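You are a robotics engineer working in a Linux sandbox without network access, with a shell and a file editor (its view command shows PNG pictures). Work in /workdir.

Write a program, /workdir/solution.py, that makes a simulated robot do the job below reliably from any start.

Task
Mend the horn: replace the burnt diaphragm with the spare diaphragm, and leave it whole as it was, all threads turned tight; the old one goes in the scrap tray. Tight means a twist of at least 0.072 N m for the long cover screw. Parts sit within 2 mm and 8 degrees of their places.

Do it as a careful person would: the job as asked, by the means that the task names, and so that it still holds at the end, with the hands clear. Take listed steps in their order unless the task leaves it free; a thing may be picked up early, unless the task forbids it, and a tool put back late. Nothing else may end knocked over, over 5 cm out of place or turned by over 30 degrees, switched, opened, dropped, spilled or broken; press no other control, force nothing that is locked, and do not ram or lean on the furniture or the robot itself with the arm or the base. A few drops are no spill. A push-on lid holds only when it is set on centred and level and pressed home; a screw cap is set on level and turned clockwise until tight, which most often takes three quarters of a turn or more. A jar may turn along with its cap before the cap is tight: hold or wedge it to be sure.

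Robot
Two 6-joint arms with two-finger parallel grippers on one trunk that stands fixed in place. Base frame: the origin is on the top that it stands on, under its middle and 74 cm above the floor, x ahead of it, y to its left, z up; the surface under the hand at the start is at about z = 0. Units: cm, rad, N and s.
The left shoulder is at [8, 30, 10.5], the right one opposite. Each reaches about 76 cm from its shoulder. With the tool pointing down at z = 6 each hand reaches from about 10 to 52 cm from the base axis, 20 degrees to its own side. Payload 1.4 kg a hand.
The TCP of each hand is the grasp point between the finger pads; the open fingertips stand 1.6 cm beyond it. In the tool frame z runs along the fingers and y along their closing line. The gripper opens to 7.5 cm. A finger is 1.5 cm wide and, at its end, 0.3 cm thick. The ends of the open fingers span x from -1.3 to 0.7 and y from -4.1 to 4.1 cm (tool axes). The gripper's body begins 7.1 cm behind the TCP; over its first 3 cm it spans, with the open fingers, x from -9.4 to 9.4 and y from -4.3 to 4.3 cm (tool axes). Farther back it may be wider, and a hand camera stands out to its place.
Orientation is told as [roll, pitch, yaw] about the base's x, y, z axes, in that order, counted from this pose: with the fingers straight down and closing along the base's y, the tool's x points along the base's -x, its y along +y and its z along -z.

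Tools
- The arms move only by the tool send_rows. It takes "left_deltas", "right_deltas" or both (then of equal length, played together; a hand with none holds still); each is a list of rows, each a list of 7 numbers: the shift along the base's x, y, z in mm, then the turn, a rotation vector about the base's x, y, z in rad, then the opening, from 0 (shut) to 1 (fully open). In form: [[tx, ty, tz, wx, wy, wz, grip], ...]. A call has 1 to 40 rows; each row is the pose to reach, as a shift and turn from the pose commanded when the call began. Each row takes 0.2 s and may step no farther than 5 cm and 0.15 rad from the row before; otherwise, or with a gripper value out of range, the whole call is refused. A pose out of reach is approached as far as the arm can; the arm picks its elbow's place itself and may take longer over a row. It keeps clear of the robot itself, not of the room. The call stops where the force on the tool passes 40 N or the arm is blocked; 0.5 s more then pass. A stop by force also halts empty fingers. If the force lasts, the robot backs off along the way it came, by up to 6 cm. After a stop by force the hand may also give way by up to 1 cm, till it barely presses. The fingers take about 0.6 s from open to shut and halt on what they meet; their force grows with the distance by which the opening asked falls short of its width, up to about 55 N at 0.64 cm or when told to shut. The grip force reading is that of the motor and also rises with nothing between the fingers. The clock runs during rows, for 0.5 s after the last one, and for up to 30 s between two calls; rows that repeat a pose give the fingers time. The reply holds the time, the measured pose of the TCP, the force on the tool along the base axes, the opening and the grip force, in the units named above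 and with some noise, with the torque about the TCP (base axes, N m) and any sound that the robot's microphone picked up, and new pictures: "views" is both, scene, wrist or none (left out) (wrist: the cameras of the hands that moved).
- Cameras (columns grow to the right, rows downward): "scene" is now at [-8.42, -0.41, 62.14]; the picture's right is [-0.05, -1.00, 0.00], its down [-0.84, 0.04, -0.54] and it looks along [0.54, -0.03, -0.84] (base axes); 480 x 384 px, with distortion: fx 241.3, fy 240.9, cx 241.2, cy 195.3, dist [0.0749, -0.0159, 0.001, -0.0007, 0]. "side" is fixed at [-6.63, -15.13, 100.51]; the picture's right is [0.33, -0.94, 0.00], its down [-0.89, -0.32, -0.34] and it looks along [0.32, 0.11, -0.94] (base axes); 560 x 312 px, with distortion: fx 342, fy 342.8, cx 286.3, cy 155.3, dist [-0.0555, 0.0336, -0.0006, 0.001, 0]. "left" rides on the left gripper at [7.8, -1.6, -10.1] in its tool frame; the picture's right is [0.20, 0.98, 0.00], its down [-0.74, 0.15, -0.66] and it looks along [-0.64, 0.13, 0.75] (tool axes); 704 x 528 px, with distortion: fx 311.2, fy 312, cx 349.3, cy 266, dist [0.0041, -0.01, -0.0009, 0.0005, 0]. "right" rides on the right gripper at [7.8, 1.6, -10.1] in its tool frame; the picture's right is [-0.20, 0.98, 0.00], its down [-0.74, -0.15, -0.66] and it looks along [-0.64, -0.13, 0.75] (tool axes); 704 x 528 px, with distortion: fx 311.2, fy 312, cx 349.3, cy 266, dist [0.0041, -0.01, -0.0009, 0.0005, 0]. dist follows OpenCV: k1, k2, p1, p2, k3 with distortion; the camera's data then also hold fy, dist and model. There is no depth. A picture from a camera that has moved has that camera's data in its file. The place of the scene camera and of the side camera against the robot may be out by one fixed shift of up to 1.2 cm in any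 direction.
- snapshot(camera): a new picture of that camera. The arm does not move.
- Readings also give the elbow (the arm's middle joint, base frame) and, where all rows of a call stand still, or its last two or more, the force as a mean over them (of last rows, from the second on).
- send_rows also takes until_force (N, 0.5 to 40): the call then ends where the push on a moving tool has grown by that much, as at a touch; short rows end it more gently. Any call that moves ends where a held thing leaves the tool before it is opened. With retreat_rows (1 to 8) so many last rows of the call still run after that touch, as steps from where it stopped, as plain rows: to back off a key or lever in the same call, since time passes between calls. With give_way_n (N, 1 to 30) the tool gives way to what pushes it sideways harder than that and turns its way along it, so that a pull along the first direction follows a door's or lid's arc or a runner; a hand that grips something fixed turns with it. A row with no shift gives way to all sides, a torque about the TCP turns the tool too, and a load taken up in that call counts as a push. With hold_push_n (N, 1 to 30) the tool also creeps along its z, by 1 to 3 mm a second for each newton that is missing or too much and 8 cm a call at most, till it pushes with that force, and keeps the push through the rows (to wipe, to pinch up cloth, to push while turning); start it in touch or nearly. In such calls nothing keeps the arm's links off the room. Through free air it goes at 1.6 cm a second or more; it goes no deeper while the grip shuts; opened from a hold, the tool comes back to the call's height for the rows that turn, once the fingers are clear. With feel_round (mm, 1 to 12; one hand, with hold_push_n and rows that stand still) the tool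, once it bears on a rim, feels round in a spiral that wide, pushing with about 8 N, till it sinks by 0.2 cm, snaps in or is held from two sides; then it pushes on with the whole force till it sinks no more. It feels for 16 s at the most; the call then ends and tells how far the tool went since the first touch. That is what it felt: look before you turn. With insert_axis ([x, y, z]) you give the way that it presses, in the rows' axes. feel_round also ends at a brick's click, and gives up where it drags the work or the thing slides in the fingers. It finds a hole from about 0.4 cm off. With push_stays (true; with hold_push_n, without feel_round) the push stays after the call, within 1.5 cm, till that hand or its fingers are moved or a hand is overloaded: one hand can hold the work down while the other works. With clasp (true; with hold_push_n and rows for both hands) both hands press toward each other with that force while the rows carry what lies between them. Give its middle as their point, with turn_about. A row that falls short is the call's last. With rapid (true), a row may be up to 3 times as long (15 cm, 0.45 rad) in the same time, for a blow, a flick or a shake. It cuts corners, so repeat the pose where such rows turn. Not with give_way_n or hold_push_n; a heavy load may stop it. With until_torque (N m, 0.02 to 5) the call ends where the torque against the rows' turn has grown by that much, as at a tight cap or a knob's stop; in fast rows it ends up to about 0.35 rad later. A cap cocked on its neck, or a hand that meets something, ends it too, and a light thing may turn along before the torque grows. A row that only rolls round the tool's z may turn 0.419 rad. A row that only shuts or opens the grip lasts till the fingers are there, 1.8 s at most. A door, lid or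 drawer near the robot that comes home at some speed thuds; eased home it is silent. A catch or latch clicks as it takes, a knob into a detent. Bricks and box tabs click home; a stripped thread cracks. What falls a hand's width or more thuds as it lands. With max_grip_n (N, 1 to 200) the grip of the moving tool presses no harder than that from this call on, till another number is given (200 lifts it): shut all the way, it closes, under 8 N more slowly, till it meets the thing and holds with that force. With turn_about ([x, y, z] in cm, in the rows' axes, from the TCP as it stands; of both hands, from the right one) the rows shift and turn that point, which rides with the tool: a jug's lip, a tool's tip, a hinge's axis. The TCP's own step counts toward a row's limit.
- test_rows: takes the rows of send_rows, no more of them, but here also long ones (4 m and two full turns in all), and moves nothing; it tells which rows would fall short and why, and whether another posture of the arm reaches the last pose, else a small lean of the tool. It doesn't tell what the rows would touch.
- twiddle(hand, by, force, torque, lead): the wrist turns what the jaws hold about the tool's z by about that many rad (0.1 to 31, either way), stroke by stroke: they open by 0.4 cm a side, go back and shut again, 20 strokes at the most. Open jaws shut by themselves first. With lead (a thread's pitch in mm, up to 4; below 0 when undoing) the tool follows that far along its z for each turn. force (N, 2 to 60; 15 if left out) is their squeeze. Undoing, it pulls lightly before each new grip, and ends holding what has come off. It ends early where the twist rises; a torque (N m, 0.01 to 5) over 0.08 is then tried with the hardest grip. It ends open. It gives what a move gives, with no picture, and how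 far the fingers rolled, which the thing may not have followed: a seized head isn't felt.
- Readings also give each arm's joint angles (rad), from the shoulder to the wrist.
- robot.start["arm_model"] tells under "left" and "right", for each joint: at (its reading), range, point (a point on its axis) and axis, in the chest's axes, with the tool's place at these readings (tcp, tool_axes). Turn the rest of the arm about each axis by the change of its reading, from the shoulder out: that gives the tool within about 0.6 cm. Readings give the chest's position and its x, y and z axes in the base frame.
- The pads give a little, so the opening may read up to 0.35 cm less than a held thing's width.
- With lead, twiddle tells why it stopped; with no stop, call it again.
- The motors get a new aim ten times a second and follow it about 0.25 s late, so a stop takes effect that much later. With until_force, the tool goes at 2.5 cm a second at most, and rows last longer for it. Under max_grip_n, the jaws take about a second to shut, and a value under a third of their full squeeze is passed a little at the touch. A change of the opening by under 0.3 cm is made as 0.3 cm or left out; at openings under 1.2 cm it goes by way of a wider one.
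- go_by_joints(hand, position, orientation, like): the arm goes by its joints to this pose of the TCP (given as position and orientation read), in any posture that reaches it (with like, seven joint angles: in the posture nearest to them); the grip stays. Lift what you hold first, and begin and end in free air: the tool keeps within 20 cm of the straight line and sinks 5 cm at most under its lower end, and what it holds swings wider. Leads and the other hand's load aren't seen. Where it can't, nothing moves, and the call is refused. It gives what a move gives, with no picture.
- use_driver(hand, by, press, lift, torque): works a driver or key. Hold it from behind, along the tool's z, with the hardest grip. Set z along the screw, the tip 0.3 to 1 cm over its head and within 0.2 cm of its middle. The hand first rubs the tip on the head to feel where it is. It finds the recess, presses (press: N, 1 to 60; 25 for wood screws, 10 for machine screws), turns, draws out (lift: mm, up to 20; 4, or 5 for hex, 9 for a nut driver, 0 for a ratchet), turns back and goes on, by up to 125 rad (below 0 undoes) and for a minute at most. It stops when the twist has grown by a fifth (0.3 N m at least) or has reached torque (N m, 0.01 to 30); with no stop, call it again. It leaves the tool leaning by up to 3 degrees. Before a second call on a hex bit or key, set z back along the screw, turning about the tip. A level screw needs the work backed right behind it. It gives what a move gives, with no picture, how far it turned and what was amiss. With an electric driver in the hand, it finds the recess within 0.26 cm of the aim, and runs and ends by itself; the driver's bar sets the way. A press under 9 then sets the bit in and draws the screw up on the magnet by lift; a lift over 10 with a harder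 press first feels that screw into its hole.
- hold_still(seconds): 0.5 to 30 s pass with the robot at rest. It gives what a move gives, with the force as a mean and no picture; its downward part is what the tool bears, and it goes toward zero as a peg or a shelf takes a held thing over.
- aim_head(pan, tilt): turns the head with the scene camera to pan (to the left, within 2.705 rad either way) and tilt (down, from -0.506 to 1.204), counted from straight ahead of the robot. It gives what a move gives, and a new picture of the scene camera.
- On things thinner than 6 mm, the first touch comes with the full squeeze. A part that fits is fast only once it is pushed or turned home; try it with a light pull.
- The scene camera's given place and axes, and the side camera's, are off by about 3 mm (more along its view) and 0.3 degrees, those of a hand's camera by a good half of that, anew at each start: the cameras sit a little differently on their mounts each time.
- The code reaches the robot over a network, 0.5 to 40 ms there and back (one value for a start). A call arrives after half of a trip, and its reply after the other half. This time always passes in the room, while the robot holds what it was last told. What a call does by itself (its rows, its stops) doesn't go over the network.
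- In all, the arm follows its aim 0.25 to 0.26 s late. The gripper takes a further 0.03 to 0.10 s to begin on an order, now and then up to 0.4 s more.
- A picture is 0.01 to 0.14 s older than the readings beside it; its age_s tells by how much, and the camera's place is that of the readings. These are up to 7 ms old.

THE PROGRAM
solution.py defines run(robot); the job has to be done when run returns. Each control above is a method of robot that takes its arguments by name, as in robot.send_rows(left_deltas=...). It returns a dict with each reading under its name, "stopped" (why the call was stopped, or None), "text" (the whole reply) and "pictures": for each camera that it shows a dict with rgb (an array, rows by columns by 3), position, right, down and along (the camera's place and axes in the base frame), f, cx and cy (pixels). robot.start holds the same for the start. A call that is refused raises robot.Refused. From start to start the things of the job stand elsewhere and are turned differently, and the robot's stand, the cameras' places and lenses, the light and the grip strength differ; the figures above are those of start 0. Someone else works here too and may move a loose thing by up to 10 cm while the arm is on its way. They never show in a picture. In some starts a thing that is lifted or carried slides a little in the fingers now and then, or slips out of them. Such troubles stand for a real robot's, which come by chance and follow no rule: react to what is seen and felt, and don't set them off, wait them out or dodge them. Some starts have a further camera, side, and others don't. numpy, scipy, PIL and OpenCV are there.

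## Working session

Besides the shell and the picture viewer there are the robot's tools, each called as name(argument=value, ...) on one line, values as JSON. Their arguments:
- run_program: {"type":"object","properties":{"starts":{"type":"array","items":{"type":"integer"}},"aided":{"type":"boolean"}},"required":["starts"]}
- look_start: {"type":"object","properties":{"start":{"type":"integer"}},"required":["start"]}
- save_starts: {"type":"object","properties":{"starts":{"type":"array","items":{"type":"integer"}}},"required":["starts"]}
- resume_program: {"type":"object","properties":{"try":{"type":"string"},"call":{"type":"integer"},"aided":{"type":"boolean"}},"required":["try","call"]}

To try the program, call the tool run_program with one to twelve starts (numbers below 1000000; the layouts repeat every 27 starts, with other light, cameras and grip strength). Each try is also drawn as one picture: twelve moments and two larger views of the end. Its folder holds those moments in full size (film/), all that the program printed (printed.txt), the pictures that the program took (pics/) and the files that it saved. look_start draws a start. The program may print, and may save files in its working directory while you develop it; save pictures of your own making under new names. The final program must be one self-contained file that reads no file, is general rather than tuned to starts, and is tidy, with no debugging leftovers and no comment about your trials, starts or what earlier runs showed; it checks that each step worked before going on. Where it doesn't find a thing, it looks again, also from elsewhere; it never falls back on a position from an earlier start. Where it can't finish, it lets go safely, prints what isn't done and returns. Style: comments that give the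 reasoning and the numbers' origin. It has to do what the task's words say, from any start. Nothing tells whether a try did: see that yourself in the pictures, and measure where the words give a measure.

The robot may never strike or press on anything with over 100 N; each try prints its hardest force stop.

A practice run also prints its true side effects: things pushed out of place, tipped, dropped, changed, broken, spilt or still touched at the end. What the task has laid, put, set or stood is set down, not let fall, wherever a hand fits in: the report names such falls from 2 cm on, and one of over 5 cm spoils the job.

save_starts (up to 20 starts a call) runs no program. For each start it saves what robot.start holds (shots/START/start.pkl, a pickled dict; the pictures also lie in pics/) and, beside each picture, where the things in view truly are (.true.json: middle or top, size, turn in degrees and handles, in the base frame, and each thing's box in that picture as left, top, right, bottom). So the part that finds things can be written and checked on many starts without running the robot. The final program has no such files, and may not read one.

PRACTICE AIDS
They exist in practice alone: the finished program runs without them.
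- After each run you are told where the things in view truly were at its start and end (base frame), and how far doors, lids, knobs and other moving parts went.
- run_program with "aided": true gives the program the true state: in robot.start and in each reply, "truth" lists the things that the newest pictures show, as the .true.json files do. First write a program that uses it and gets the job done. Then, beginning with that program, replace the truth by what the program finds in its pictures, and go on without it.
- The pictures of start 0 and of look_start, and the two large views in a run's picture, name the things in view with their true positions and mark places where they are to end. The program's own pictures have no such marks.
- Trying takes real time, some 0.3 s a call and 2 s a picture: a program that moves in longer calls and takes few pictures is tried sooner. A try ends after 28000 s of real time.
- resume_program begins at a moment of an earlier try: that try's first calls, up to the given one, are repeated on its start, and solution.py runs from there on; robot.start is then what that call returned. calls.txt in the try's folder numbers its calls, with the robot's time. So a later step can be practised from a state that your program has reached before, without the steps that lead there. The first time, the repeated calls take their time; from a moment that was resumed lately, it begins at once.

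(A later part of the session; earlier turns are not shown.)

```bash
cd /workdir; cat src/c_arm.py src/d_models.py
```

```text
# ---------------------------------------------------------------- what is known of the arms and things

class GiveUp(Exception):
    """A step that can't be finished."""


class Dropped(GiveUp):
    """A held thing has left the fingers."""


class HeldDown(GiveUp):
    """The cover doesn't come up because a screw is in its thread."""


class Belief:
    """One Kalman filter over the errors of both arms' readings and the poses of the things."""

    def __init__(self):
        self.members, self.cov = [], np.zeros((0, 0))

    def join(self, member, spread):
        """Take in a member with independent errors of that spread; gives its place in the filter."""
        place = slice(len(self.cov), len(self.cov) + len(spread))
        self.cov = np.pad(self.cov, (0, len(spread)))
        self.cov[place, place] = np.diag(np.square(spread))
        self.members.append(member)
        return place

    def update(self, G, doubt, step, doubt_after):
        """Take in a fit that moved the six numbers G @ errors by step and narrowed their doubt."""
        gain = self.cov @ G.T @ np.linalg.inv(doubt)
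        self.cov -= gain @ (doubt - doubt_after) @ gain.T
        self.cov = (self.cov + self.cov.T) / 2
        change = gain @ step
        for member in self.members:
            member.correct(change[member.place])


def carried(A, B):
    """The matrix that turns a nudge of pose A into that of a pose B which rides on it."""
    D = inv(B) @ A
    R = D[:3, :3]
    return np.block([[R, np.cross(D[:3, 3], R.T).T], [np.zeros((3, 3)), R]])


class Thing:
    """A thing with its model. It stands in the room, or rides on a holder: a hand or another thing."""

    def __init__(self, belief, name, solids):
        self.belief, self.name, self.solids = belief, name, solids
        self.corners = np.vstack([solid.corners() for solid in solids])
        self.holder, self.local, self.last_seen = None, None, None
        self.place = belief.join(self, np.zeros(6))

    @property
    def pose(self):
        return self.local if self.holder is None else self.holder.pose @ self.local

    @property
    def found(self):
        return self.local is not None and getattr(self.holder, 'found', True)

    def correct(self, change):
        if self.local is not None:
            self.local = nudge(self.local, change)

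    def slopes(self):
        """The nudge of its pose for each error in the filter."""
        G = np.zeros((6, len(self.belief.cov)))
        G[:, self.place] = np.eye(6)
        return G if self.holder is None else G + carried(self.holder.pose, self.pose) @ self.holder.slopes()

    def put(self, pose, spread, holder=None):
        """Forget what was known: it is within spread of pose, in its holder's axes if it has one."""
        self.holder, self.local = holder, pose
        self.belief.cov[self.place], self.belief.cov[:, self.place] = 0, 0
        self.loosen(spread)

    def hand_to(self, holder):
        """From now on it rides on holder (None: it stands), from where it is believed to be."""
        pose, G = self.pose, self.slopes()
        if holder is not None:
            G = G - carried(holder.pose, pose) @ holder.slopes()
        F = np.eye(len(self.belief.cov))
        F[self.place] = G
        self.belief.cov = F @ self.belief.cov @ F.T
        self.holder, self.local = holder, pose if holder is None else inv(holder.pose) @ pose

    def loosen(self, spread, axes=None):
        """Allow for a move of that spread, in its own axes or in those of the pose axes."""
        turned = np.eye(6) if axes is None else carried(axes, self.pose)
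        self.belief.cov[self.place, self.place] += turned * np.square(spread) @ turned.T


# ---------------------------------------------------------------- the arms

SHOULDER = np.eye(6)[1]
PINCH = np.array([0, 0, 1.2])       # the middle of the finger pads in the tool's axes
WRIST = np.array([-4.4, 0, -16.6])  # where the last two joints' axes meet


def hand_spheres(mirror, width, tips):
    """Spheres (x, y, z, radius in the tool's axes) that fill fingers, body, camera and wrist."""
    spheres = [(x, y, -8.7, 1.7) for x in (-7.8, -5.4, -3, -.8) for y in (-2.8, 0, 2.8)]
    spheres += [(7.8, 1.6 * mirror, -10.1, 3), (3.5, 0, -12, 2.5), (-4.4, 0, -12.5, 4.5), (-4.4, 0, -17, 5.5)]
    for z in (1.6, -.6, -2.6, -4.6, -6.4)[0 if tips else 1:]:
        # A finger is a wedge that widens by 0.93 cm and thickens by 0.27 cm for each cm from its tip.
        back, radius = -.8 - .93 * (1.8 - z), .15 + .135 * (1.8 - z)
        spheres += [(x, side * (width / 2 + radius), z, radius) for side in (-1, 1)
                    for x in np.linspace(back + radius, .7 - radius, int(-back / 2) + 2)]
    return np.array(spheres)


class Arm:
    """One arm: where its hand truly is, and how to get it to a pose in spite of its soft joints."""

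    # A joint moves only once its aim leads it by about this much (measured in small steps).
    PLAY = np.array([6.5, 13, 12, 7, 5, 5]) * 1e-3
    # No weight rests on the first joint's gear, so the arm trails that motor by this much (seen by camera).
    BACKLASH = .0025
    # Stiffness in N cm / rad, from how far each joint gives under the driver's weight.
    STIFFNESS = np.array([80, 80, 80, 10, 10, 10]) * 100.
    COUNT = .0015       # a turn below this can't be told from none

    def __init__(self, robot, belief, side):
        self.robot, self.belief, self.side = robot, belief, side
        self.mirror = 1 if side == 'right' else -1
        model = robot.start['arm_model'][side]
        chest = frame(np.array(robot.start['chest axes']).T, robot.start['chest position'])
        self.joints = [k for k, axis in enumerate(model['axis']) if any(axis)]
        self.zero, self.limits, points, axes = (np.array(model[k], float)[self.joints]
                                                for k in ('at', 'range', 'point', 'axis'))
        self.points = apply(chest, points)
        self.axes = axes @ chest[:3, :3].T / np.linalg.norm(axes, axis=1, keepdims=True)
        u, _, vt = np.linalg.svd(np.array(model['tool_axes'], float).T)
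        self.home = chest @ frame(u @ vt, model['tcp'])
        # Each joint truly stands at its reading + an offset + a share of its travel + a give under load
        # + a share of its backlash.
        self.errors = np.zeros(24)
        self.place = belief.join(self, np.r_[[.015, .025, .025, .045, .045, .045], [.02] * 6, [5e-5] * 6, [.4] * 6])
        self.forces = {}        # name: (point in the tool's axes, force of the hand on it in the base's axes)
        self.other, self.held, self.held_width = None, None, 0.
        self.q, self.slack, self.trim = self.zero, np.zeros(6), np.zeros(6)
        self.read(robot.start)
        self.opening, self.aim = min(1., self.width / 7.5), self.q + self.slack
        view = View(robot.start['pictures'][side])
        self.mount = fit_mount(view, inv(self.chain(self.q)[0]) @ view.pose, self.mirror, self.width)

    def read(self, reply, aims=()):
        # The joints read in steps of 0.1 degree; the pose, read to 0.1 mm and 1 mrad, refines them.
        q = np.array(reply[self.side + '_joint angles'])[self.joints]
        roll, pitch, yaw = reply[self.side + '_orientation']
        turn = rot(yaw * UP) @ rot([0, pitch, 0]) @ rot([roll, 0, 0]) @ np.diag([-1., 1., -1.])
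        T, J = self.chain(q)
        weight = np.r_[[.006] * 3, [.0004] * 3] ** -2
        miss = gap(T, frame(turn, reply[self.side + '_position']))
        q = q + np.linalg.solve(J.T * weight @ J + np.eye(6) / .0006 ** 2, J.T * weight @ miss)
        # The aims on the way here tell on which side of the backlash the arm was left.
        swing, before = self.q[0], self.slack[0]
        for aim in aims:
            swing = np.clip(swing, *(aim[0] - self.trim[0] + self.PLAY[0] * np.array([-1, 1])))
        self.slack[0] = np.clip(q[0] - swing, -self.BACKLASH, self.BACKLASH)
        q = q - self.slack
        # What the error model leaves out grows with the way travelled.
        self.loosen(.004 * np.sqrt(abs(q - self.q)) + .15 * abs(self.slack[0] - before) * np.eye(6)[0])
        self.q, self.width, self.reply = q, reply[self.side + '_gripper_width'], reply

    def correct(self, change):
        self.errors += change

    def loosen(self, spread):
        """Allow for a change of that spread in the joints' offsets."""
        offsets = self.place.start + np.arange(6)
        self.belief.cov[offsets, offsets] += np.square(spread)

    def links(self, q):
        """The tool's pose at joint angles q, and a point and the axis of each joint."""
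        T, points, axes = np.eye(4), [], []
        for point, axis, turn in zip(self.points, self.axes, q - self.zero):
            points.append(apply(T, point))
            axes.append(T[:3, :3] @ axis)
            R = rot(axis * turn)
            T = T @ frame(R, point - R @ point)
        return T @ self.home, np.array(points), np.array(axes)

    def chain(self, q):
        """The tool's pose at joint angles q, and its nudge for each joint's turn."""
        T, points, axes = self.links(q)
        return T, np.vstack([(np.cross(axes, T[:3, 3] - points) @ T[:3, :3]).T, (axes @ T[:3, :3]).T])

    def torques(self, q):
        if not self.forces:
            return np.zeros(6)
        T, J = self.chain(q)
        local = [(point, T[:3, :3].T @ force) for point, force in self.forces.values()]
        return J.T @ sum(np.r_[force, np.cross(point, force)] for point, force in local)

    def terms(self, q):
        return np.array([np.ones(6), q - self.zero, self.torques(q), self.slack])

    def angles(self, q):
        return q + (self.errors.reshape(4, 6) * self.terms(q)).sum(0)

    def truly(self, q):
        return self.chain(self.angles(q))

    @property
    def pose(self):
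        return self.truly(self.q)[0]

    def slopes(self):
        G = np.zeros((6, len(self.belief.cov)))
        J = self.truly(self.q)[1]
        G[:, self.place] = np.hstack([J * term for term in self.terms(self.q)])
        return G

    def solve(self, goal, q=None):
        """The readings at which the hand truly is at goal, or None if it is out of reach."""
        q = self.q if q is None else q
        weight = np.r_[1, 1, 1, 20, 20, 20]
        for _ in range(12):
            T, J = self.truly(q)
            miss, J = gap(T, goal) * weight, J * weight[:, None]
            if np.linalg.norm(miss) < .003:
                return q
            step = np.linalg.solve(J.T @ J + .05 * np.eye(6), J.T @ miss)
            # 0.05 rad short of the limits leaves room for the aim to lead the joint.
            q = np.clip(q + step / max(1, abs(step).max() / .5), self.limits[:, 0] + .05, self.limits[:, 1] - .05)
        return None

    def bearing(self, point):
        """The heading from the arm's foot to a point."""
        return np.arctan2(point[1] - self.points[0, 1], point[0] - self.points[0, 0])

    def range_of(self, pose):
        """The level distance from the arm's foot to a pose."""
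        return np.linalg.norm(pose[:2, 3] - self.points[0, :2])

    def folded(self, bearing):
        """Readings with the hand 18 cm out and 28 cm up, leaning by 45 degrees: above all on the table."""
        return np.array([bearing * self.mirror, -.68, 1.75, 1.29, np.pi / 2, 0])

    def reach(self, goal):
        """Like solve, but whatever the arm's present posture.

        The first guess is in closed form, from the arm model's build: the shoulder lies 2 cm ahead of
        the foot, three links of 26.4, 25.2 and 7.4 cm swing in one plane, and they end in the wrist.
        """
        wrist = apply(goal, WRIST)
        bearing = self.bearing(wrist)
        R = rot(-bearing * UP) @ goal[:3, :3] * [-1, 1, -1]
        pitch, roll, spin = np.arctan2(R[0, 2], R[2, 2]), np.arcsin(R[1, 2].clip(-1, 1)), np.arctan2(R[1, 0], R[1, 1])
        out = np.linalg.norm((wrist - self.points[0])[:2]) - 2 + 7.4 * np.sin(pitch)
        up = wrist[2] - self.points[1, 2] + 7.4 * np.cos(pitch)
        cosine = (out ** 2 + up ** 2 - 26.4 ** 2 - 25.2 ** 2) / (2 * 26.4 * 25.2)
        bend = np.arccos(np.clip(cosine, -1, .99))
        shoulder = np.arctan2(out, up) - np.arctan2(25.2 * np.sin(bend), 26.4 + 25.2 * np.cos(bend))
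        q = np.array([bearing * self.mirror, shoulder, bend + .24, np.pi + pitch - shoulder - bend - .24,
                      np.pi / 2 + roll * self.mirror, -spin * self.mirror])
        if cosine > 1.05 or (q < self.limits[:, 0] - .05).any() or (q > self.limits[:, 1] + .05).any():
            return None
        return self.solve(goal, q)

    def spheres(self, q, hand, upper_arm=False):
        """The spheres of hand, and spheres along the arm, in the base's axes."""
        T, joints, _ = self.links(self.angles(q))
        arm = [np.linspace(joints[k], joints[k + 1], 7) for k in ((1, 2) if upper_arm else (2,))]
        return np.vstack([np.c_[apply(T, hand[:, :3]), hand[:, 3]], np.c_[np.vstack(arm), [5.] * 7 * len(arm)]])

    def hand(self, load=True):
        spheres = hand_spheres(self.mirror, self.width, True)
        if self.held and load:
            corners = apply(self.held.local, self.held.corners)
            spheres = np.vstack([spheres, np.c_[corners, np.zeros(len(corners))]])
        return spheres

    def strain(self, q):
        return self.torques(q) / self.STIFFNESS

    def rows(self, start, stop, pace):
        """The number of even steps from start to stop in each of which the hand shifts and turns by less than pace."""
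        speeds = np.array([self.chain(at)[1] @ (stop - start) for at in np.linspace(start, stop, 3)])
        return int((np.linalg.norm(speeds.reshape(3, 2, 3), axis=2) / pace).max()) + 1

    def deltas(self, aims):
        """Joint aims as the robot's rows."""
        base = self.chain(self.aim)[0]
        rows = [[*10 * (T[:3, 3] - base[:3, 3]), *rotvec(T[:3, :3] @ base[:3, :3].T), self.opening]
                for T, _ in map(self.chain, aims)]
        return {self.side + '_deltas': np.array(rows).tolist()}

    def permits(self, goal):
        """Whether the robot's guard against meeting itself lets the hand come down to goal."""
        aims = [self.reach(shift(z=rise) @ goal) for rise in (4, 0)]
        return all(aim is not None for aim in aims) and 'short' not in self.robot.test_rows(**self.deltas(aims))['text']

    def send(self, aims, **options):
        """Play rows through these joint aims. False if the robot cut the move short."""
        # A row may step 5 cm and 0.15 rad at most, so longer steps are split.
        aims = [aim for a, b in zip([self.aim, *aims], aims)
                for aim in np.linspace(a, b, self.rows(a, b, (4.5, .135)) + 1)[1:]]
        for first in range(0, len(aims), 40):
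            some = aims[first:first + 40]
            reply = self.robot.send_rows(**self.deltas(some), **options)
            self.read(reply, [] if reply['stopped'] else some)
            self.aim = some[-1]
            for arm in (self, self.other) if reply['stopped'] else ():
                # After a stop the robot aims both arms at where they stand.
                arm.aim = arm.q + arm.slack
            self.other.read(reply)
            if self.held and self.width < self.held_width - .8:
                raise Dropped(f'the {self.held.name} slipped out of the {self.side} hand')
            if self.reply['stopped']:
                return False
            if 'out of reach' in self.reply['text'] and abs(self.lead()).max() > .03:
                self.aim = self.rest()
                return False
        return True

    def lead(self):
        return self.aim - self.q - self.trim - self.strain(self.q)

    def rest(self):
        """The aim that pulls on no joint, so that none slips."""
        return self.aim - self.lead() + self.slack

    def follow(self, route):
        """Lead the joints through route, each aim ahead by the play in the joint's direction."""
        aims, lead, last, run = [], np.clip(self.lead(), -self.PLAY, self.PLAY), self.q, np.zeros(6)
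        for q in route:
            step = np.where(abs(q - last) > self.COUNT / 2, q - last, 0)
            run = np.where(step * run < 0, 0, run) + step
            lead, last = np.where(step, np.sign(step) * self.PLAY, lead), last + step
            aims.append(last + lead + self.trim + self.strain(q))
        if not self.send(aims):
            return False
        # A joint that has run freely should trail its aim by just the play; what is left over is an offset.
        excess = np.clip(self.lead() - np.sign(run) * self.PLAY, -self.PLAY, self.PLAY)
        self.trim += .3 * excess * (abs(run) > 10 * self.COUNT)
        return True

    def glide(self, stops, pace=2.5):
        """Move through these readings, the hand pace cm a row at most."""
        route, q = [], self.q
        for stop in stops:
            rows = self.rows(q, stop, (pace, .04 * pace))
            # The first row is split as it also takes up the play, the last so that the joints catch up.
            steps = [.4, *range(1, rows), *(rows - np.array([.4, .15, .04, 0]))]
            route += [q + (stop - q) * step / rows for step in steps]
            q = stop
        return self.follow(route)

    def go(self, goal, pace=1.5):
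        """A short move to a pose."""
        stop = self.solve(goal)
        if stop is None:
            raise GiveUp(f'the {self.side} hand can not reach {goal[:3, 3].round(1)}')
        return self.glide([stop], pace)

    def settle(self, goal, within, turn, point=PINCH, tries=10):
        """Correct till a point (tool axes) is within those bounds (base axes) of its place at goal.

        Each joint that is moved lands a reading step or two off, and more if it has to turn back,
        so of all sets of joints the one is moved that promises the smallest miss.
        """
        scale, drag = 1 / np.r_[within, [turn] * 3], 0
        for attempt in range(tries + 1):
            T, J = self.truly(self.q)
            turned = np.kron(np.eye(2), T[:3, :3]) * scale[:, None]
            J = turned @ carried(T, T @ shift(*point)) @ J
            miss = turned @ gap(T @ shift(*point), goal @ shift(*point))
            if abs(miss).max() < 1 or attempt == tries:
                return abs(miss).max() < 1
            lead, options = self.lead() - drag, []
            for chosen in list(itertools.product((0, 1), repeat=6))[1:]:
                A = J * chosen
                step = np.linalg.solve(A.T @ A + np.eye(6) / .03 ** 2, A.T @ miss)
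                slack = abs(np.sign(step) * self.PLAY - lead)
                scatter = (A ** 2).sum(0) @ (.5 * self.COUNT + .06 * slack) ** 2
                options.append((np.sum((miss - A @ step) ** 2) + scatter, chosen, step))
            _, chosen, step = min(options)
            eased, before = np.clip(lead, -.6 * self.PLAY, .6 * self.PLAY), self.q
            self.send([self.aim - lead + np.where(chosen, .85 * step + np.sign(step) * self.PLAY, eased)] * 2)
            # A joint that stuck, or trails by more than the play, is led by that much more next time.
            lead, moved = self.lead() - drag, self.q - before
            way = np.sign(moved) * (abs(moved) > 1.5 * self.COUNT) * chosen
            excess = np.where(way, .5 * (lead - way * self.PLAY), lead - np.clip(lead, -self.PLAY, self.PLAY))
            drag += np.clip(excess, -self.PLAY, self.PLAY)

    def lever(self, q, point):
        """How far a point (tool axes) rises for each rad of the shoulder."""
        T, J = self.truly(q)
        return T[2, :3] @ (carried(T, T @ shift(*point)) @ J)[:3, 1]

    def above(self, goal, rise, point=PINCH):
        """The pose from which a dip of that much ends at goal."""
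        q = self.reach(goal)
        return shift(z=rise) @ goal if q is None else self.truly(q + SHOULDER * rise / self.lever(q, point))[0]

    def dip(self, rise, point=PINCH):
        """Raise or lower a point (tool axes) by the shoulder alone; gives how far it fell short.

        The shoulder is about level with the work, so this is a nearly plumb move, and as the other
        joints stay at rest it has none of their sideways scatter. It pushes with some 5 N at most.
        It takes the last 5 mm in two further steps so as not to overshoot.
        """
        lever, start = self.lever(self.q, point), self.q
        goal, way = self.q[1] + rise / lever, np.sign(rise / lever)
        aim = self.rest() + SHOULDER * way * self.PLAY[1]
        for share in (max(.5, 1 - .5 / max(abs(rise), .01)), .7, 1):
            turn = share * (goal - self.q[1])
            if turn * way < self.COUNT / 2:
                break
            rows = np.linspace(0, turn, int(abs(turn * lever) / .4) + 2)[1:]
            if not self.send([aim + SHOULDER * row for row in [*rows, rows[-1]]]) or way * self.lead()[1] > .035:
                break
            # Another joint that has crept meanwhile is drawn back.
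            aim = np.where(SHOULDER, self.aim, self.rest() + 2 * (start - self.q))
        return (goal - self.q[1]) * way * abs(lever)

    def grip(self, width, **options):
        self.opening = float(np.clip(width / 7.5, 0, 1))
        # Under a force limit the fingers may still be on their way when a call ends.
        for _ in range(5):
            before = self.width
            self.send([self.rest()] * 3, **options)
            if min(abs(self.width - width), abs(self.width - before)) < .15:
                break

    def let_go(self, width):
        self.held, self.forces = None, {}
        self.grip(width)

    def view(self):
        self.send([self.aim], views='wrist')
        view = View(self.reply['pictures'][self.side])
        hide_gripper(view, self.mount, self.mirror, self.width)
        view.pose = self.pose @ self.mount
        return view


# ---------------------------------------------------------------- models
# Sizes were measured from pictures taken all round each thing.

# The horn: origin on the table under its axis, x toward the far screw, red dot toward -y.
PLATE = 7.8
BOLTS = [4.1 * np.array([np.cos(a), np.sin(a)]) for a in np.radians([0, 120, -120])]
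HORN = [Box('black', 6, 8, (0, .4), trim=1, step=.5),
        Drum('black', 4.8, (0, 1.6), edges=''), Drum('black', 3., (0, 4.8), edges=''),
        Drum('steel', 5., (4.8, 5.4)), Drum('black', 5.2, (5.4, 7)), Drum('steel', 5., (7, PLATE)),
        Drum('steel', 3.45, (PLATE, PLATE + .35), bore=2.94, edges=''),
        Drum('red', .36, (PLATE, PLATE + .01), (0, -4.46), edges='t', step=.15),
        Drum('black', 1.76, (PLATE, PLATE + .01), edges='t'),
        *[Drum('black', .23, (PLATE, PLATE + .01), at, edges='t') for at in BOLTS]]

# The horn's parts, each with its origin in the middle of its underside.
COVER = [Drum('blue', 3.955, (0, 2.41)), Drum('blue', 1.945, (2.2, 3.75), edges='s'),
         Drum('blue', 1.795, (3, 4), edges='t'), *[Drum('blue', .725, (0, 2.49), at) for at in BOLTS],
         *[Drum('chrome', .45, (2.5, 3.3), at, edges='') for at in BOLTS]]
RING = [Drum('bright', 2.8, (-.03, .87), bore=2.08, edges='tbsij', step=.2)]
FRAME = [Drum('black', 2.8, (.03, 1.17), bore=1.83, step=.2), Drum('black', 2., (1, 1.33), bore=1.83, edges='i'),
         Box('red', .43, (-3.5, -2.6), (.03, .84), step=.12), Box('bright', .43, (2.6, 3.5), (.03, .84), step=.12)]
SPARE = [*FRAME, Drum('gold', 1.63, (0, 1.04), edges='')]
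BURNT = [*FRAME, Drum('black', 1.83, (0, 1.04), edges='')]

# The driver: origin at its tip, z up the shaft, the way bar's green end toward +y.
BAR = 10.25
DRIVER = [Box('green', 2.09, 2.09, (11.22, 22), fillet=.6), Box('black', 2.11, 1.3, (12.66, 19.09), step=.2),
          Drum('black', 1.43, (9.6, 11.22), edges='s', step=.15), Drum('black', 1., (8.6, 9.6), edges=''),
          Box('green', .4, (0, 3), (BAR - .5, BAR + .5), step=0), Box('red', .4, (-3, 0), (BAR - .5, BAR + .5), step=0),
          Rod(.3, (2.3, 8.6)), Rod(.27, (.5, 2.3))]

# The other things, each with its origin on the table under its middle. The tool block lies along x
# and has the plain screwdriver in its far hole; STAND is the place of the driver's tip in it.
STAND = np.array([-4.15, 0, .6])
BLOCK = [Box('wood', 9.5, 3.5, (0, 7), step=.5), Drum('chrome', .3, (7, 10), (4.15, 0), edges=''),
         Drum('yellow', 1.5, (10, 19.6), (4.15, 0), edges='')]
TRAY = [Box('red', 6.2, 6.2, (0, .4), step=0),
        *[Box('red', x, y, (0, 3), trim=.5, step=.5) for wall in ((-6.5, -6.2), (6.2, 6.5))
          for x, y in ((wall, 6.5), (6.5, wall))]]
SCREW_BLOCK = [Box('wood', 2, 4.8, (0, 2.6))]
PAD = [Box('pink', 4, 4, (0, .8))]
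BOTTLE = [Drum('bright', 1.7, (0, 6), edges='s'), Drum('blue', .95, (6.4, 8.2))]

MODELS = {'horn': HORN, 'cover': COVER, 'ring': RING, 'burnt diaphragm': BURNT, 'spare diaphragm': SPARE,
          'driver': DRIVER, 'tool block': BLOCK, 'scrap tray': TRAY, 'pad': PAD,
          'screw block': SCREW_BLOCK, 'bottle': BOTTLE}

# How a thing is picked out where its place isn't known: the colour of a patch on it, the patch's
# middle in the thing's axes, its area in cm2, and the turns in degrees from which a fit is tried.
SIGNS = {
    'horn': ('blue', (0, 0, 10), (20, 110), (-30, 0, 30)),
    'tool block': ('wood', (0, 0, 5), (50, 400), (-60, -40, -20, 0, 20, 40, 60)),
    'scrap tray': ('red', (0, 0, 1.5), (50, 260), (-30, 0, 30)),
    'screw block': ('wood', (0, 0, 1.5), (20, 80), (-60, -30, 0, 30, 60, 90)),
    'pad': ('pink', (0, 0, .6), (20, 90), (-30, 0, 30)),
    'bottle': ('blue', (0, 0, 7.5), (1.5, 9), (0,)),
    'cover': ('blue', (0, 0, 2), (20, 110), (-40, 0, 40))}

# The robot's own fixed parts: the post of the head with its flange, and the foot of each arm with
# the space over its mounting plate that the robot keeps the hands out of (mapped with test_rows).
FIXTURES = [Drum('black', 3.5, (0, 70)), Drum('black', 6, (0, 2)),
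            *[Drum('black', 5.5, (0, 15), (6, y)) for y in (30, -30)],
            *[Box('black', (1, 9.5), (y - 9.7, y + 9.7), (0, 4.8)) for y in (30, -30)]]
```

```bash
cd /workdir; cat src/e_bench.py
```

```text
# ---------------------------------------------------------------- finding things and moving among them

FLAT = np.array([0, 0, .02, .003, .003, 0])     # how well a thing on the table keeps to its plane
ASLANT = np.array([0, 0, .5, .12, .12, 0])      # the same for a part that may lie on something or lean on it
NUDGE = np.array([.8, .8, 0, 0, 0, .1])         # how far a touch may push a thing along the table
SLIP = np.repeat([.4, .1], 3)                   # how far a thing may shift in the fingers or in the horn
LEAFLET_FACE = np.array([-.85, 0, .53])         # the leaflet leans back by a little over 30 degrees
WALL = 4.5                                      # from the table's left end to the wall beside it


class Bench:
    """The arms and the things on the table."""

    def __init__(self, robot):
        self.robot, self.belief = robot, Belief()
        self.arms = self.left, self.right = [Arm(robot, self.belief, side) for side in ('left', 'right')]
        self.left.other, self.right.other = self.right, self.left
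        self.things = {name: Thing(self.belief, name, solids) for name, solids in MODELS.items()}
        self.horn, self.cover, self.ring, self.burnt, self.spare, self.driver, self.block, self.tray, self.pad = \
            list(self.things.values())[:9]
        self.diaphragms = self.burnt, self.spare
        self.false_leads, self.left_end = [], np.inf

    @property
    def back(self):
        """How far ahead the table is free: the leaflet stands behind the horn and its parts, a finger's breadth off."""
        return max((thing.pose[0, 3] + (11 if thing is self.horn else 5.5) for thing in self.known()
                    if thing is self.horn or thing.name in PARTS), default=70)

    def known(self, *but):
        return [thing for thing in self.things.values() if thing.found and thing not in but]

    def making_way(self, arm):
        """The other arm, unless it holds something: plans need not mind where it is now."""
        return [] if arm.other.held else [arm.other]

    def picture(self, arm):
        view, other = arm.view(), arm.other
        hide_spheres(view, other.spheres(other.q, other.hand(load=False), True))
        return view

    def overview(self):
        """The head camera's picture of the whole table, with the arms swung out of its way."""
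        for arm in self.arms:
            self.travel(arm, arm.folded(-.8 * arm.mirror))
        view = View(self.robot.aim_head(pan=-.15, tilt=.95)['pictures']['scene'])
        for arm in self.arms:
            hide_spheres(view, arm.spheres(arm.q, arm.hand(load=False), True))
        return view

    def fit(self, view, arm, thing, again=False):
        """Refine a thing's pose by a picture from that hand; False if it isn't seen."""
        camera = inv(arm.pose @ arm.mount)
        guess, others = camera @ thing.pose, [(t.solids, camera @ t.pose) for t in self.known(thing)]
        G = thing.slopes() - carried(arm.pose, thing.pose) @ arm.slopes()
        # The models and the camera's mount are good to about 0.2 mm and 0.1 degree.
        doubt = G @ self.belief.cov @ G.T + np.diag(np.repeat([.02, .002], 3) ** 2)
        fit, upset = Fit(view, thing.solids, guess, doubt, others), (0, np.zeros(6))
        keyed = thing in (self.cover, *self.diaphragms)
        turn = tab_turn(view, thing.solids, fit.pose, others) if keyed and not again else 0
        if turn:
            thing.local = thing.local @ upright(0 * UP, turn + gap(guess, fit.pose)[5])
            thing.loosen([0, 0, 0, 0, 0, .04])
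            return self.fit(view, arm, thing, again=True)
        # Where that fits poorly, a joint may have jumped across its backlash, as it does when its load
        # changes sides; or the thing may have been nudged or have slid in the fingers.
        unsure = [a for a in self.arms if a not in view.gauged and abs(G[:, a.place]).max() > 1e-6]
        joints = np.hstack([np.zeros((6, 0)), *(G[:, a.place][:, :6] for a in unsure)])
        jump = 2 * Arm.BACKLASH
        doubt = doubt + jump ** 2 * joints @ joints.T
        for move in [np.zeros(6)] * bool(unsure) + [NUDGE if thing.holder is None else SLIP]:
            if fit.share < .85:
                wider = Fit(view, thing.solids, guess, doubt + np.diag(move ** 2), others)
                if wider.sound() and wider.count > 1.2 * fit.count + 3:
                    fit, upset = wider, (jump, move)
        if not fit.sound():
            return False
        view.gauged += unsure
        for jumper in unsure:
            jumper.loosen(upset[0])
        thing.loosen(upset[1])
        self.belief.update(G, fit.prior, gap(guess, fit.pose), fit.doubt)
        thing.last_seen = thing.pose
        return True

    def see(self, arm, *things):
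        """Take a picture with that hand and refine these things by it; gives those that were seen."""
        view = self.picture(arm)
        return [thing for thing in things if self.fit(view, arm, thing)]

    def leads(self, view, label, thing):
        """The poses from which a fit of a thing is worth trying."""
        if thing in self.diaphragms:
            leads = [lead @ upright(0 * UP, turn) for lead in dark_rings(view, [2.3], thing is self.spare)[:5]
                     for turn in (0, -.3, .3)]
        elif thing is self.ring:
            # It mirrors the table, but the shadow along it makes a dark ring.
            leads = [upright(lead[:3, 3], yaw_of(thing.last_seen)) for lead in dark_rings(view, [1.9, 2.4, 2.9])
                     if np.linalg.norm((lead - thing.last_seen)[:2, 3]) < 18]
        elif thing is self.horn and self.cover.holder is not thing:
            # With no colour to go by, the 10 cm round its last place are combed.
            leads = [upright([*thing.last_seen[:2, 3] + step, 0], yaw_of(thing.last_seen))
                     for step in itertools.product((0, -4, 4, -8, 8, -12, 12), repeat=2)]
        else:
            colour, spot, areas, turns = SIGNS[thing.name]
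            yaw = yaw_of(thing.pose) if thing is self.cover else 0
            leads = [upright(place, yaw + np.radians(turn)) @ shift(*-np.array(spot))
                     for place in patches(view, label, colour, spot[2], areas) for turn in turns]
        return [lead for lead in leads if self.may_stand(thing, lead)]

    def may_stand(self, thing, pose):
        """Whether a place is in reach, not taken by something else and not yet looked at in vain."""
        place = pose[:3, 3]
        return (min(arm.range_of(pose) for arm in self.arms) < 56
                and all(solid.distance(place[None])[0] > 1 for solid in FIXTURES)
                and all(np.linalg.norm(place - lead) > 3 for t, lead in self.false_leads if t is thing)
                and all(solid.distance(apply(inv(t.pose), [place + .6 * UP]))[0] > .3
                        for t in self.known(thing, self.pad, self.tray) if t.holder is None for solid in t.solids))

    def search(self, view, thing):
        """Look all over a picture for a thing that stands on the table; False if it isn't there."""
        label, camera = labels(view), inv(view.pose)
        riders = [t for t in self.things.values() if t.holder is thing]
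        others = [(t.solids, camera @ t.pose) for t in self.known(thing, *riders)]
        small = thing in (self.ring, *self.diaphragms)
        rest = ASLANT if small or thing is self.cover else FLAT
        doubt = np.diag(np.array([1.5, 1.5, .6, .03, .03, .3]) ** 2 + rest ** 2)
        best, pose = .35, None
        for lead in self.leads(view, label, thing):
            T = camera @ lead
            if small and T[2, 3] > 50:
                # From this far its edges blur together, so the lead is taken on trust if it is in sight.
                if pose is None and cast(others, apply(T, [UP]))[0][0] > 1:
                    pose = lead
                continue
            fit = Fit(view, thing.solids, T, doubt, others + [(t.solids, T @ t.local) for t in riders])
            if fit.share > best and fit.count > 15:
                scene = [(thing.solids, fit.pose), *((t.solids, fit.pose @ t.local) for t in riders)]
                rating = fit.share * agreement(view, label, scene)
                if rating > best:
                    best, pose = rating, view.pose @ fit.pose
        if pose is not None:
            # The head camera's place may be out by 1.2 cm, and a hand's as much before its first look.
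            thing.put(upright([*pose[:2, 3], 0], yaw_of(pose)), rest + [1.2, 1.2, 0, 0, 0, .1])
        return pose is not None

    def hunt(self, thing):
        """Find a thing with the head camera or else with the hands', which also see behind the horn."""
        if self.search(self.overview(), thing):
            return
        for swing, arm in itertools.product((1., .4, -.3), self.arms):
            if not arm.held:
                self.travel(arm, arm.folded(swing * arm.mirror) + [0, .14, .05, 0, 0, 0])
                view = self.picture(arm)
                if thing is not self.horn and self.horn.found:
                    self.fit(view, arm, self.horn)
                    view.pose = arm.pose @ arm.mount
                if self.search(view, thing):
                    return
        raise GiveUp(f'the {thing.name} is nowhere to be seen')

    def viewpoints(self, arm, thing):
        """Readings from which that hand's camera has a clear sight of a thing, the nearest first."""
        middle = apply(thing.pose, (thing.corners.min(0) + thing.corners.max(0)) / 2)
        others = [(t.solids, t.pose) for t in self.known(thing, arm.held) if t.holder is not thing]
        others.append(([Drum('black', 8, (0, 17), arm.points[0, :2])], np.eye(4)))     # the arm's own shoulder
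        # A load hides the middle of the picture, so a hand that holds something looks past it.
        aside = 8 if arm.held else 0
        stances = (.3, 2, 11), (.3, 4, 16), (.6, 9, 16), (.6, 13, 22), (.6, 14, 26), (.1, -1, 9)
        for (tilt, back, height), swing in itertools.product(stances, (0, .6, -.6, 1.2, -1.2)):
            pose = upright([*middle[:2], 0], arm.bearing(middle) + swing) @ hand_pose([-back, aside, height], 0, tilt)
            q, eye = arm.reach(pose), (pose @ arm.mount)[:3, 3]
            if q is not None and self.room(arm, [q], ignore=self.making_way(arm))[0] > 3:
                rays = middle + [[2, 0, 0], [-2, 0, 0], [0, 2, 0], [0, -2, 0]] - eye
                if cast([(solids, shift(*-eye) @ T) for solids, T in others], rays)[0].min() > .95:
                    yield q

    def inspect(self, thing, *arms):
        """Look at a standing thing with the first of arms that can, and find it again if it isn't there."""
        self.false_leads = []
        for _ in range(4):
            for arm, q in itertools.islice(((arm, q) for arm in arms for q in self.viewpoints(arm, thing)), 2):
                self.stand_back(arm.other)
                self.travel(arm, q)
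                view, before = self.picture(arm), thing.pose
                # A diaphragm's round outline fits at any turn, so its turn is always sought anew.
                if thing not in self.diaphragms and self.fit(view, arm, thing):
                    return
                if self.search(view, thing) and self.fit(view, arm, thing):
                    if np.linalg.norm(gap(before, thing.pose)[:2]) < 4:
                        return
                    break
            else:
                self.false_leads.append((thing, thing.pose[:3, 3]))
                self.hunt(thing)
        raise GiveUp(f'the {thing.name} can not be seen well')

    def room(self, arm, readings, hand=None, ignore=()):
        """At each of these readings, the least distance from the arm and its load to anything else."""
        hand, other = arm.hand() if hand is None else hand, arm.other
        spheres = np.array([arm.spheres(q, hand) for q in readings])
        points = spheres[..., :3].reshape(-1, 3)
        gaps = [points[:, 2], self.left_end + WALL - points[:, 1], (points - [self.back, 0, 0]) @ LEAFLET_FACE]
        gaps += [solid.distance(points) for solid in FIXTURES]
        if other not in ignore:
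            # The robot itself keeps its arms about 2 cm farther apart than they need.
            far = other.spheres(other.q, other.hand(), True)
            gaps.append((cdist(points, far[:, :3]) - far[:, 3]).min(1) - 2)
        for thing in self.known(arm.held, other.held, *ignore):
            local = apply(inv(thing.pose), points)
            gaps += [solid.distance(local) for solid in thing.solids]
        return (np.min(gaps, 0).reshape(len(readings), -1) - spheres[..., 3]).min(1)

    def way(self, arm, stop):
        """A short way to the readings stop that keeps 2 cm from everything, or less only near its ends."""
        ends = arm.q, stop
        rooms = self.room(arm, ends)

        def free(a, b):
            readings = np.linspace(a, b, int(abs(b - a).max() / .05) + 2)
            near = np.min([room + 8 * abs(readings - end).max(1) for room, end in zip(rooms, ends)], 0)
            return (self.room(arm, readings) > np.minimum(near, 2.2) - .2).all()

        def turnings(q, draws):
            lifted = [q - SHOULDER * lift for lift in (0, .12, .25, .4)]
            drawn_in = [q + share * (arm.folded(q[0] * arm.mirror) - q) for share in (.5, 1)]
            drawn = lifted[2] + np.random.default_rng(0).normal(0, [.2, .2, .2, .3, .2, .7], (draws, 6))
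            options = np.clip([*lifted, *drawn_in, *drawn], arm.limits[:, 0] + .04, arm.limits[:, 1] - .04)
            return [q, *(option for option in options[1:] if free(q, option))]

        def length(way):
            return np.linalg.norm(np.diff(way, axis=0) * [1, 1, 1, .5, .5, .3], axis=1).sum()

        if free(*ends):
            return [stop]
        for draws in (0, 40):
            ways = [np.array([arm.q, a, b, stop]) for a, b in itertools.product(*(turnings(q, draws) for q in ends))]
            for way in sorted(ways, key=length):
                if free(way[1], way[2]):
                    return [b for a, b in zip(way, way[1:]) if (a != b).any()]
        raise GiveUp(f'there is no free way for the {arm.side} arm')

    def travel(self, arm, goal):
        """Move to a pose or to joint readings, round whatever is in the way."""
        stop = goal if goal.shape == (6,) else arm.reach(goal)
        if stop is None:
            raise GiveUp(f'the {arm.side} hand can not reach {goal[:3, 3].round(1)}')
        for _ in range(3):
            if abs(stop - arm.q).max() < .025:
                return
            if arm.glide(self.way(arm, stop)):
                # In free air no joint trails by twice its play, unless the robot's aim has shifted.
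                arm.trim += arm.lead() - np.clip(arm.lead(), -2 * arm.PLAY, 2 * arm.PLAY)
                return
        raise GiveUp(f'the {arm.side} arm is held up on its way')

    def stand_back(self, arm):
        """Take an empty hand out of the other's way."""
        if not arm.held:
            self.travel(arm, arm.folded(-.3 * arm.mirror))

    def survey(self):
        """Fold the arms away and find what is on the table."""
        for arm in self.arms:
            # Nothing is known yet, so each arm rises in its own plane with its fingers drawn in.
            arm.grip(1.5)
            arm.glide([arm.q - .45 * SHOULDER, arm.folded(0)])
            arm.grip(7.5)
        self.cover.put(shift(z=PLATE), [.04, .04, .02, .003, .003, .01], self.horn)
        self.driver.put(shift(*STAND), [.15, .15, .03, .02, .02, .1], self.block)
        view = self.overview()
        self.left_end = table_end(view)
        for name in ('horn', 'tool block', 'scrap tray', 'screw block', 'pad', 'bottle', 'spare diaphragm'):
            self.search(view, self.things[name])
        for thing in (self.horn, self.block, self.tray, self.spare):
            if not thing.found:
                self.hunt(thing)
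        # The horn is large and plain to see, so it is the best thing to gauge each arm's errors by.
        for arm in self.arms:
            self.inspect(self.horn, arm)
```

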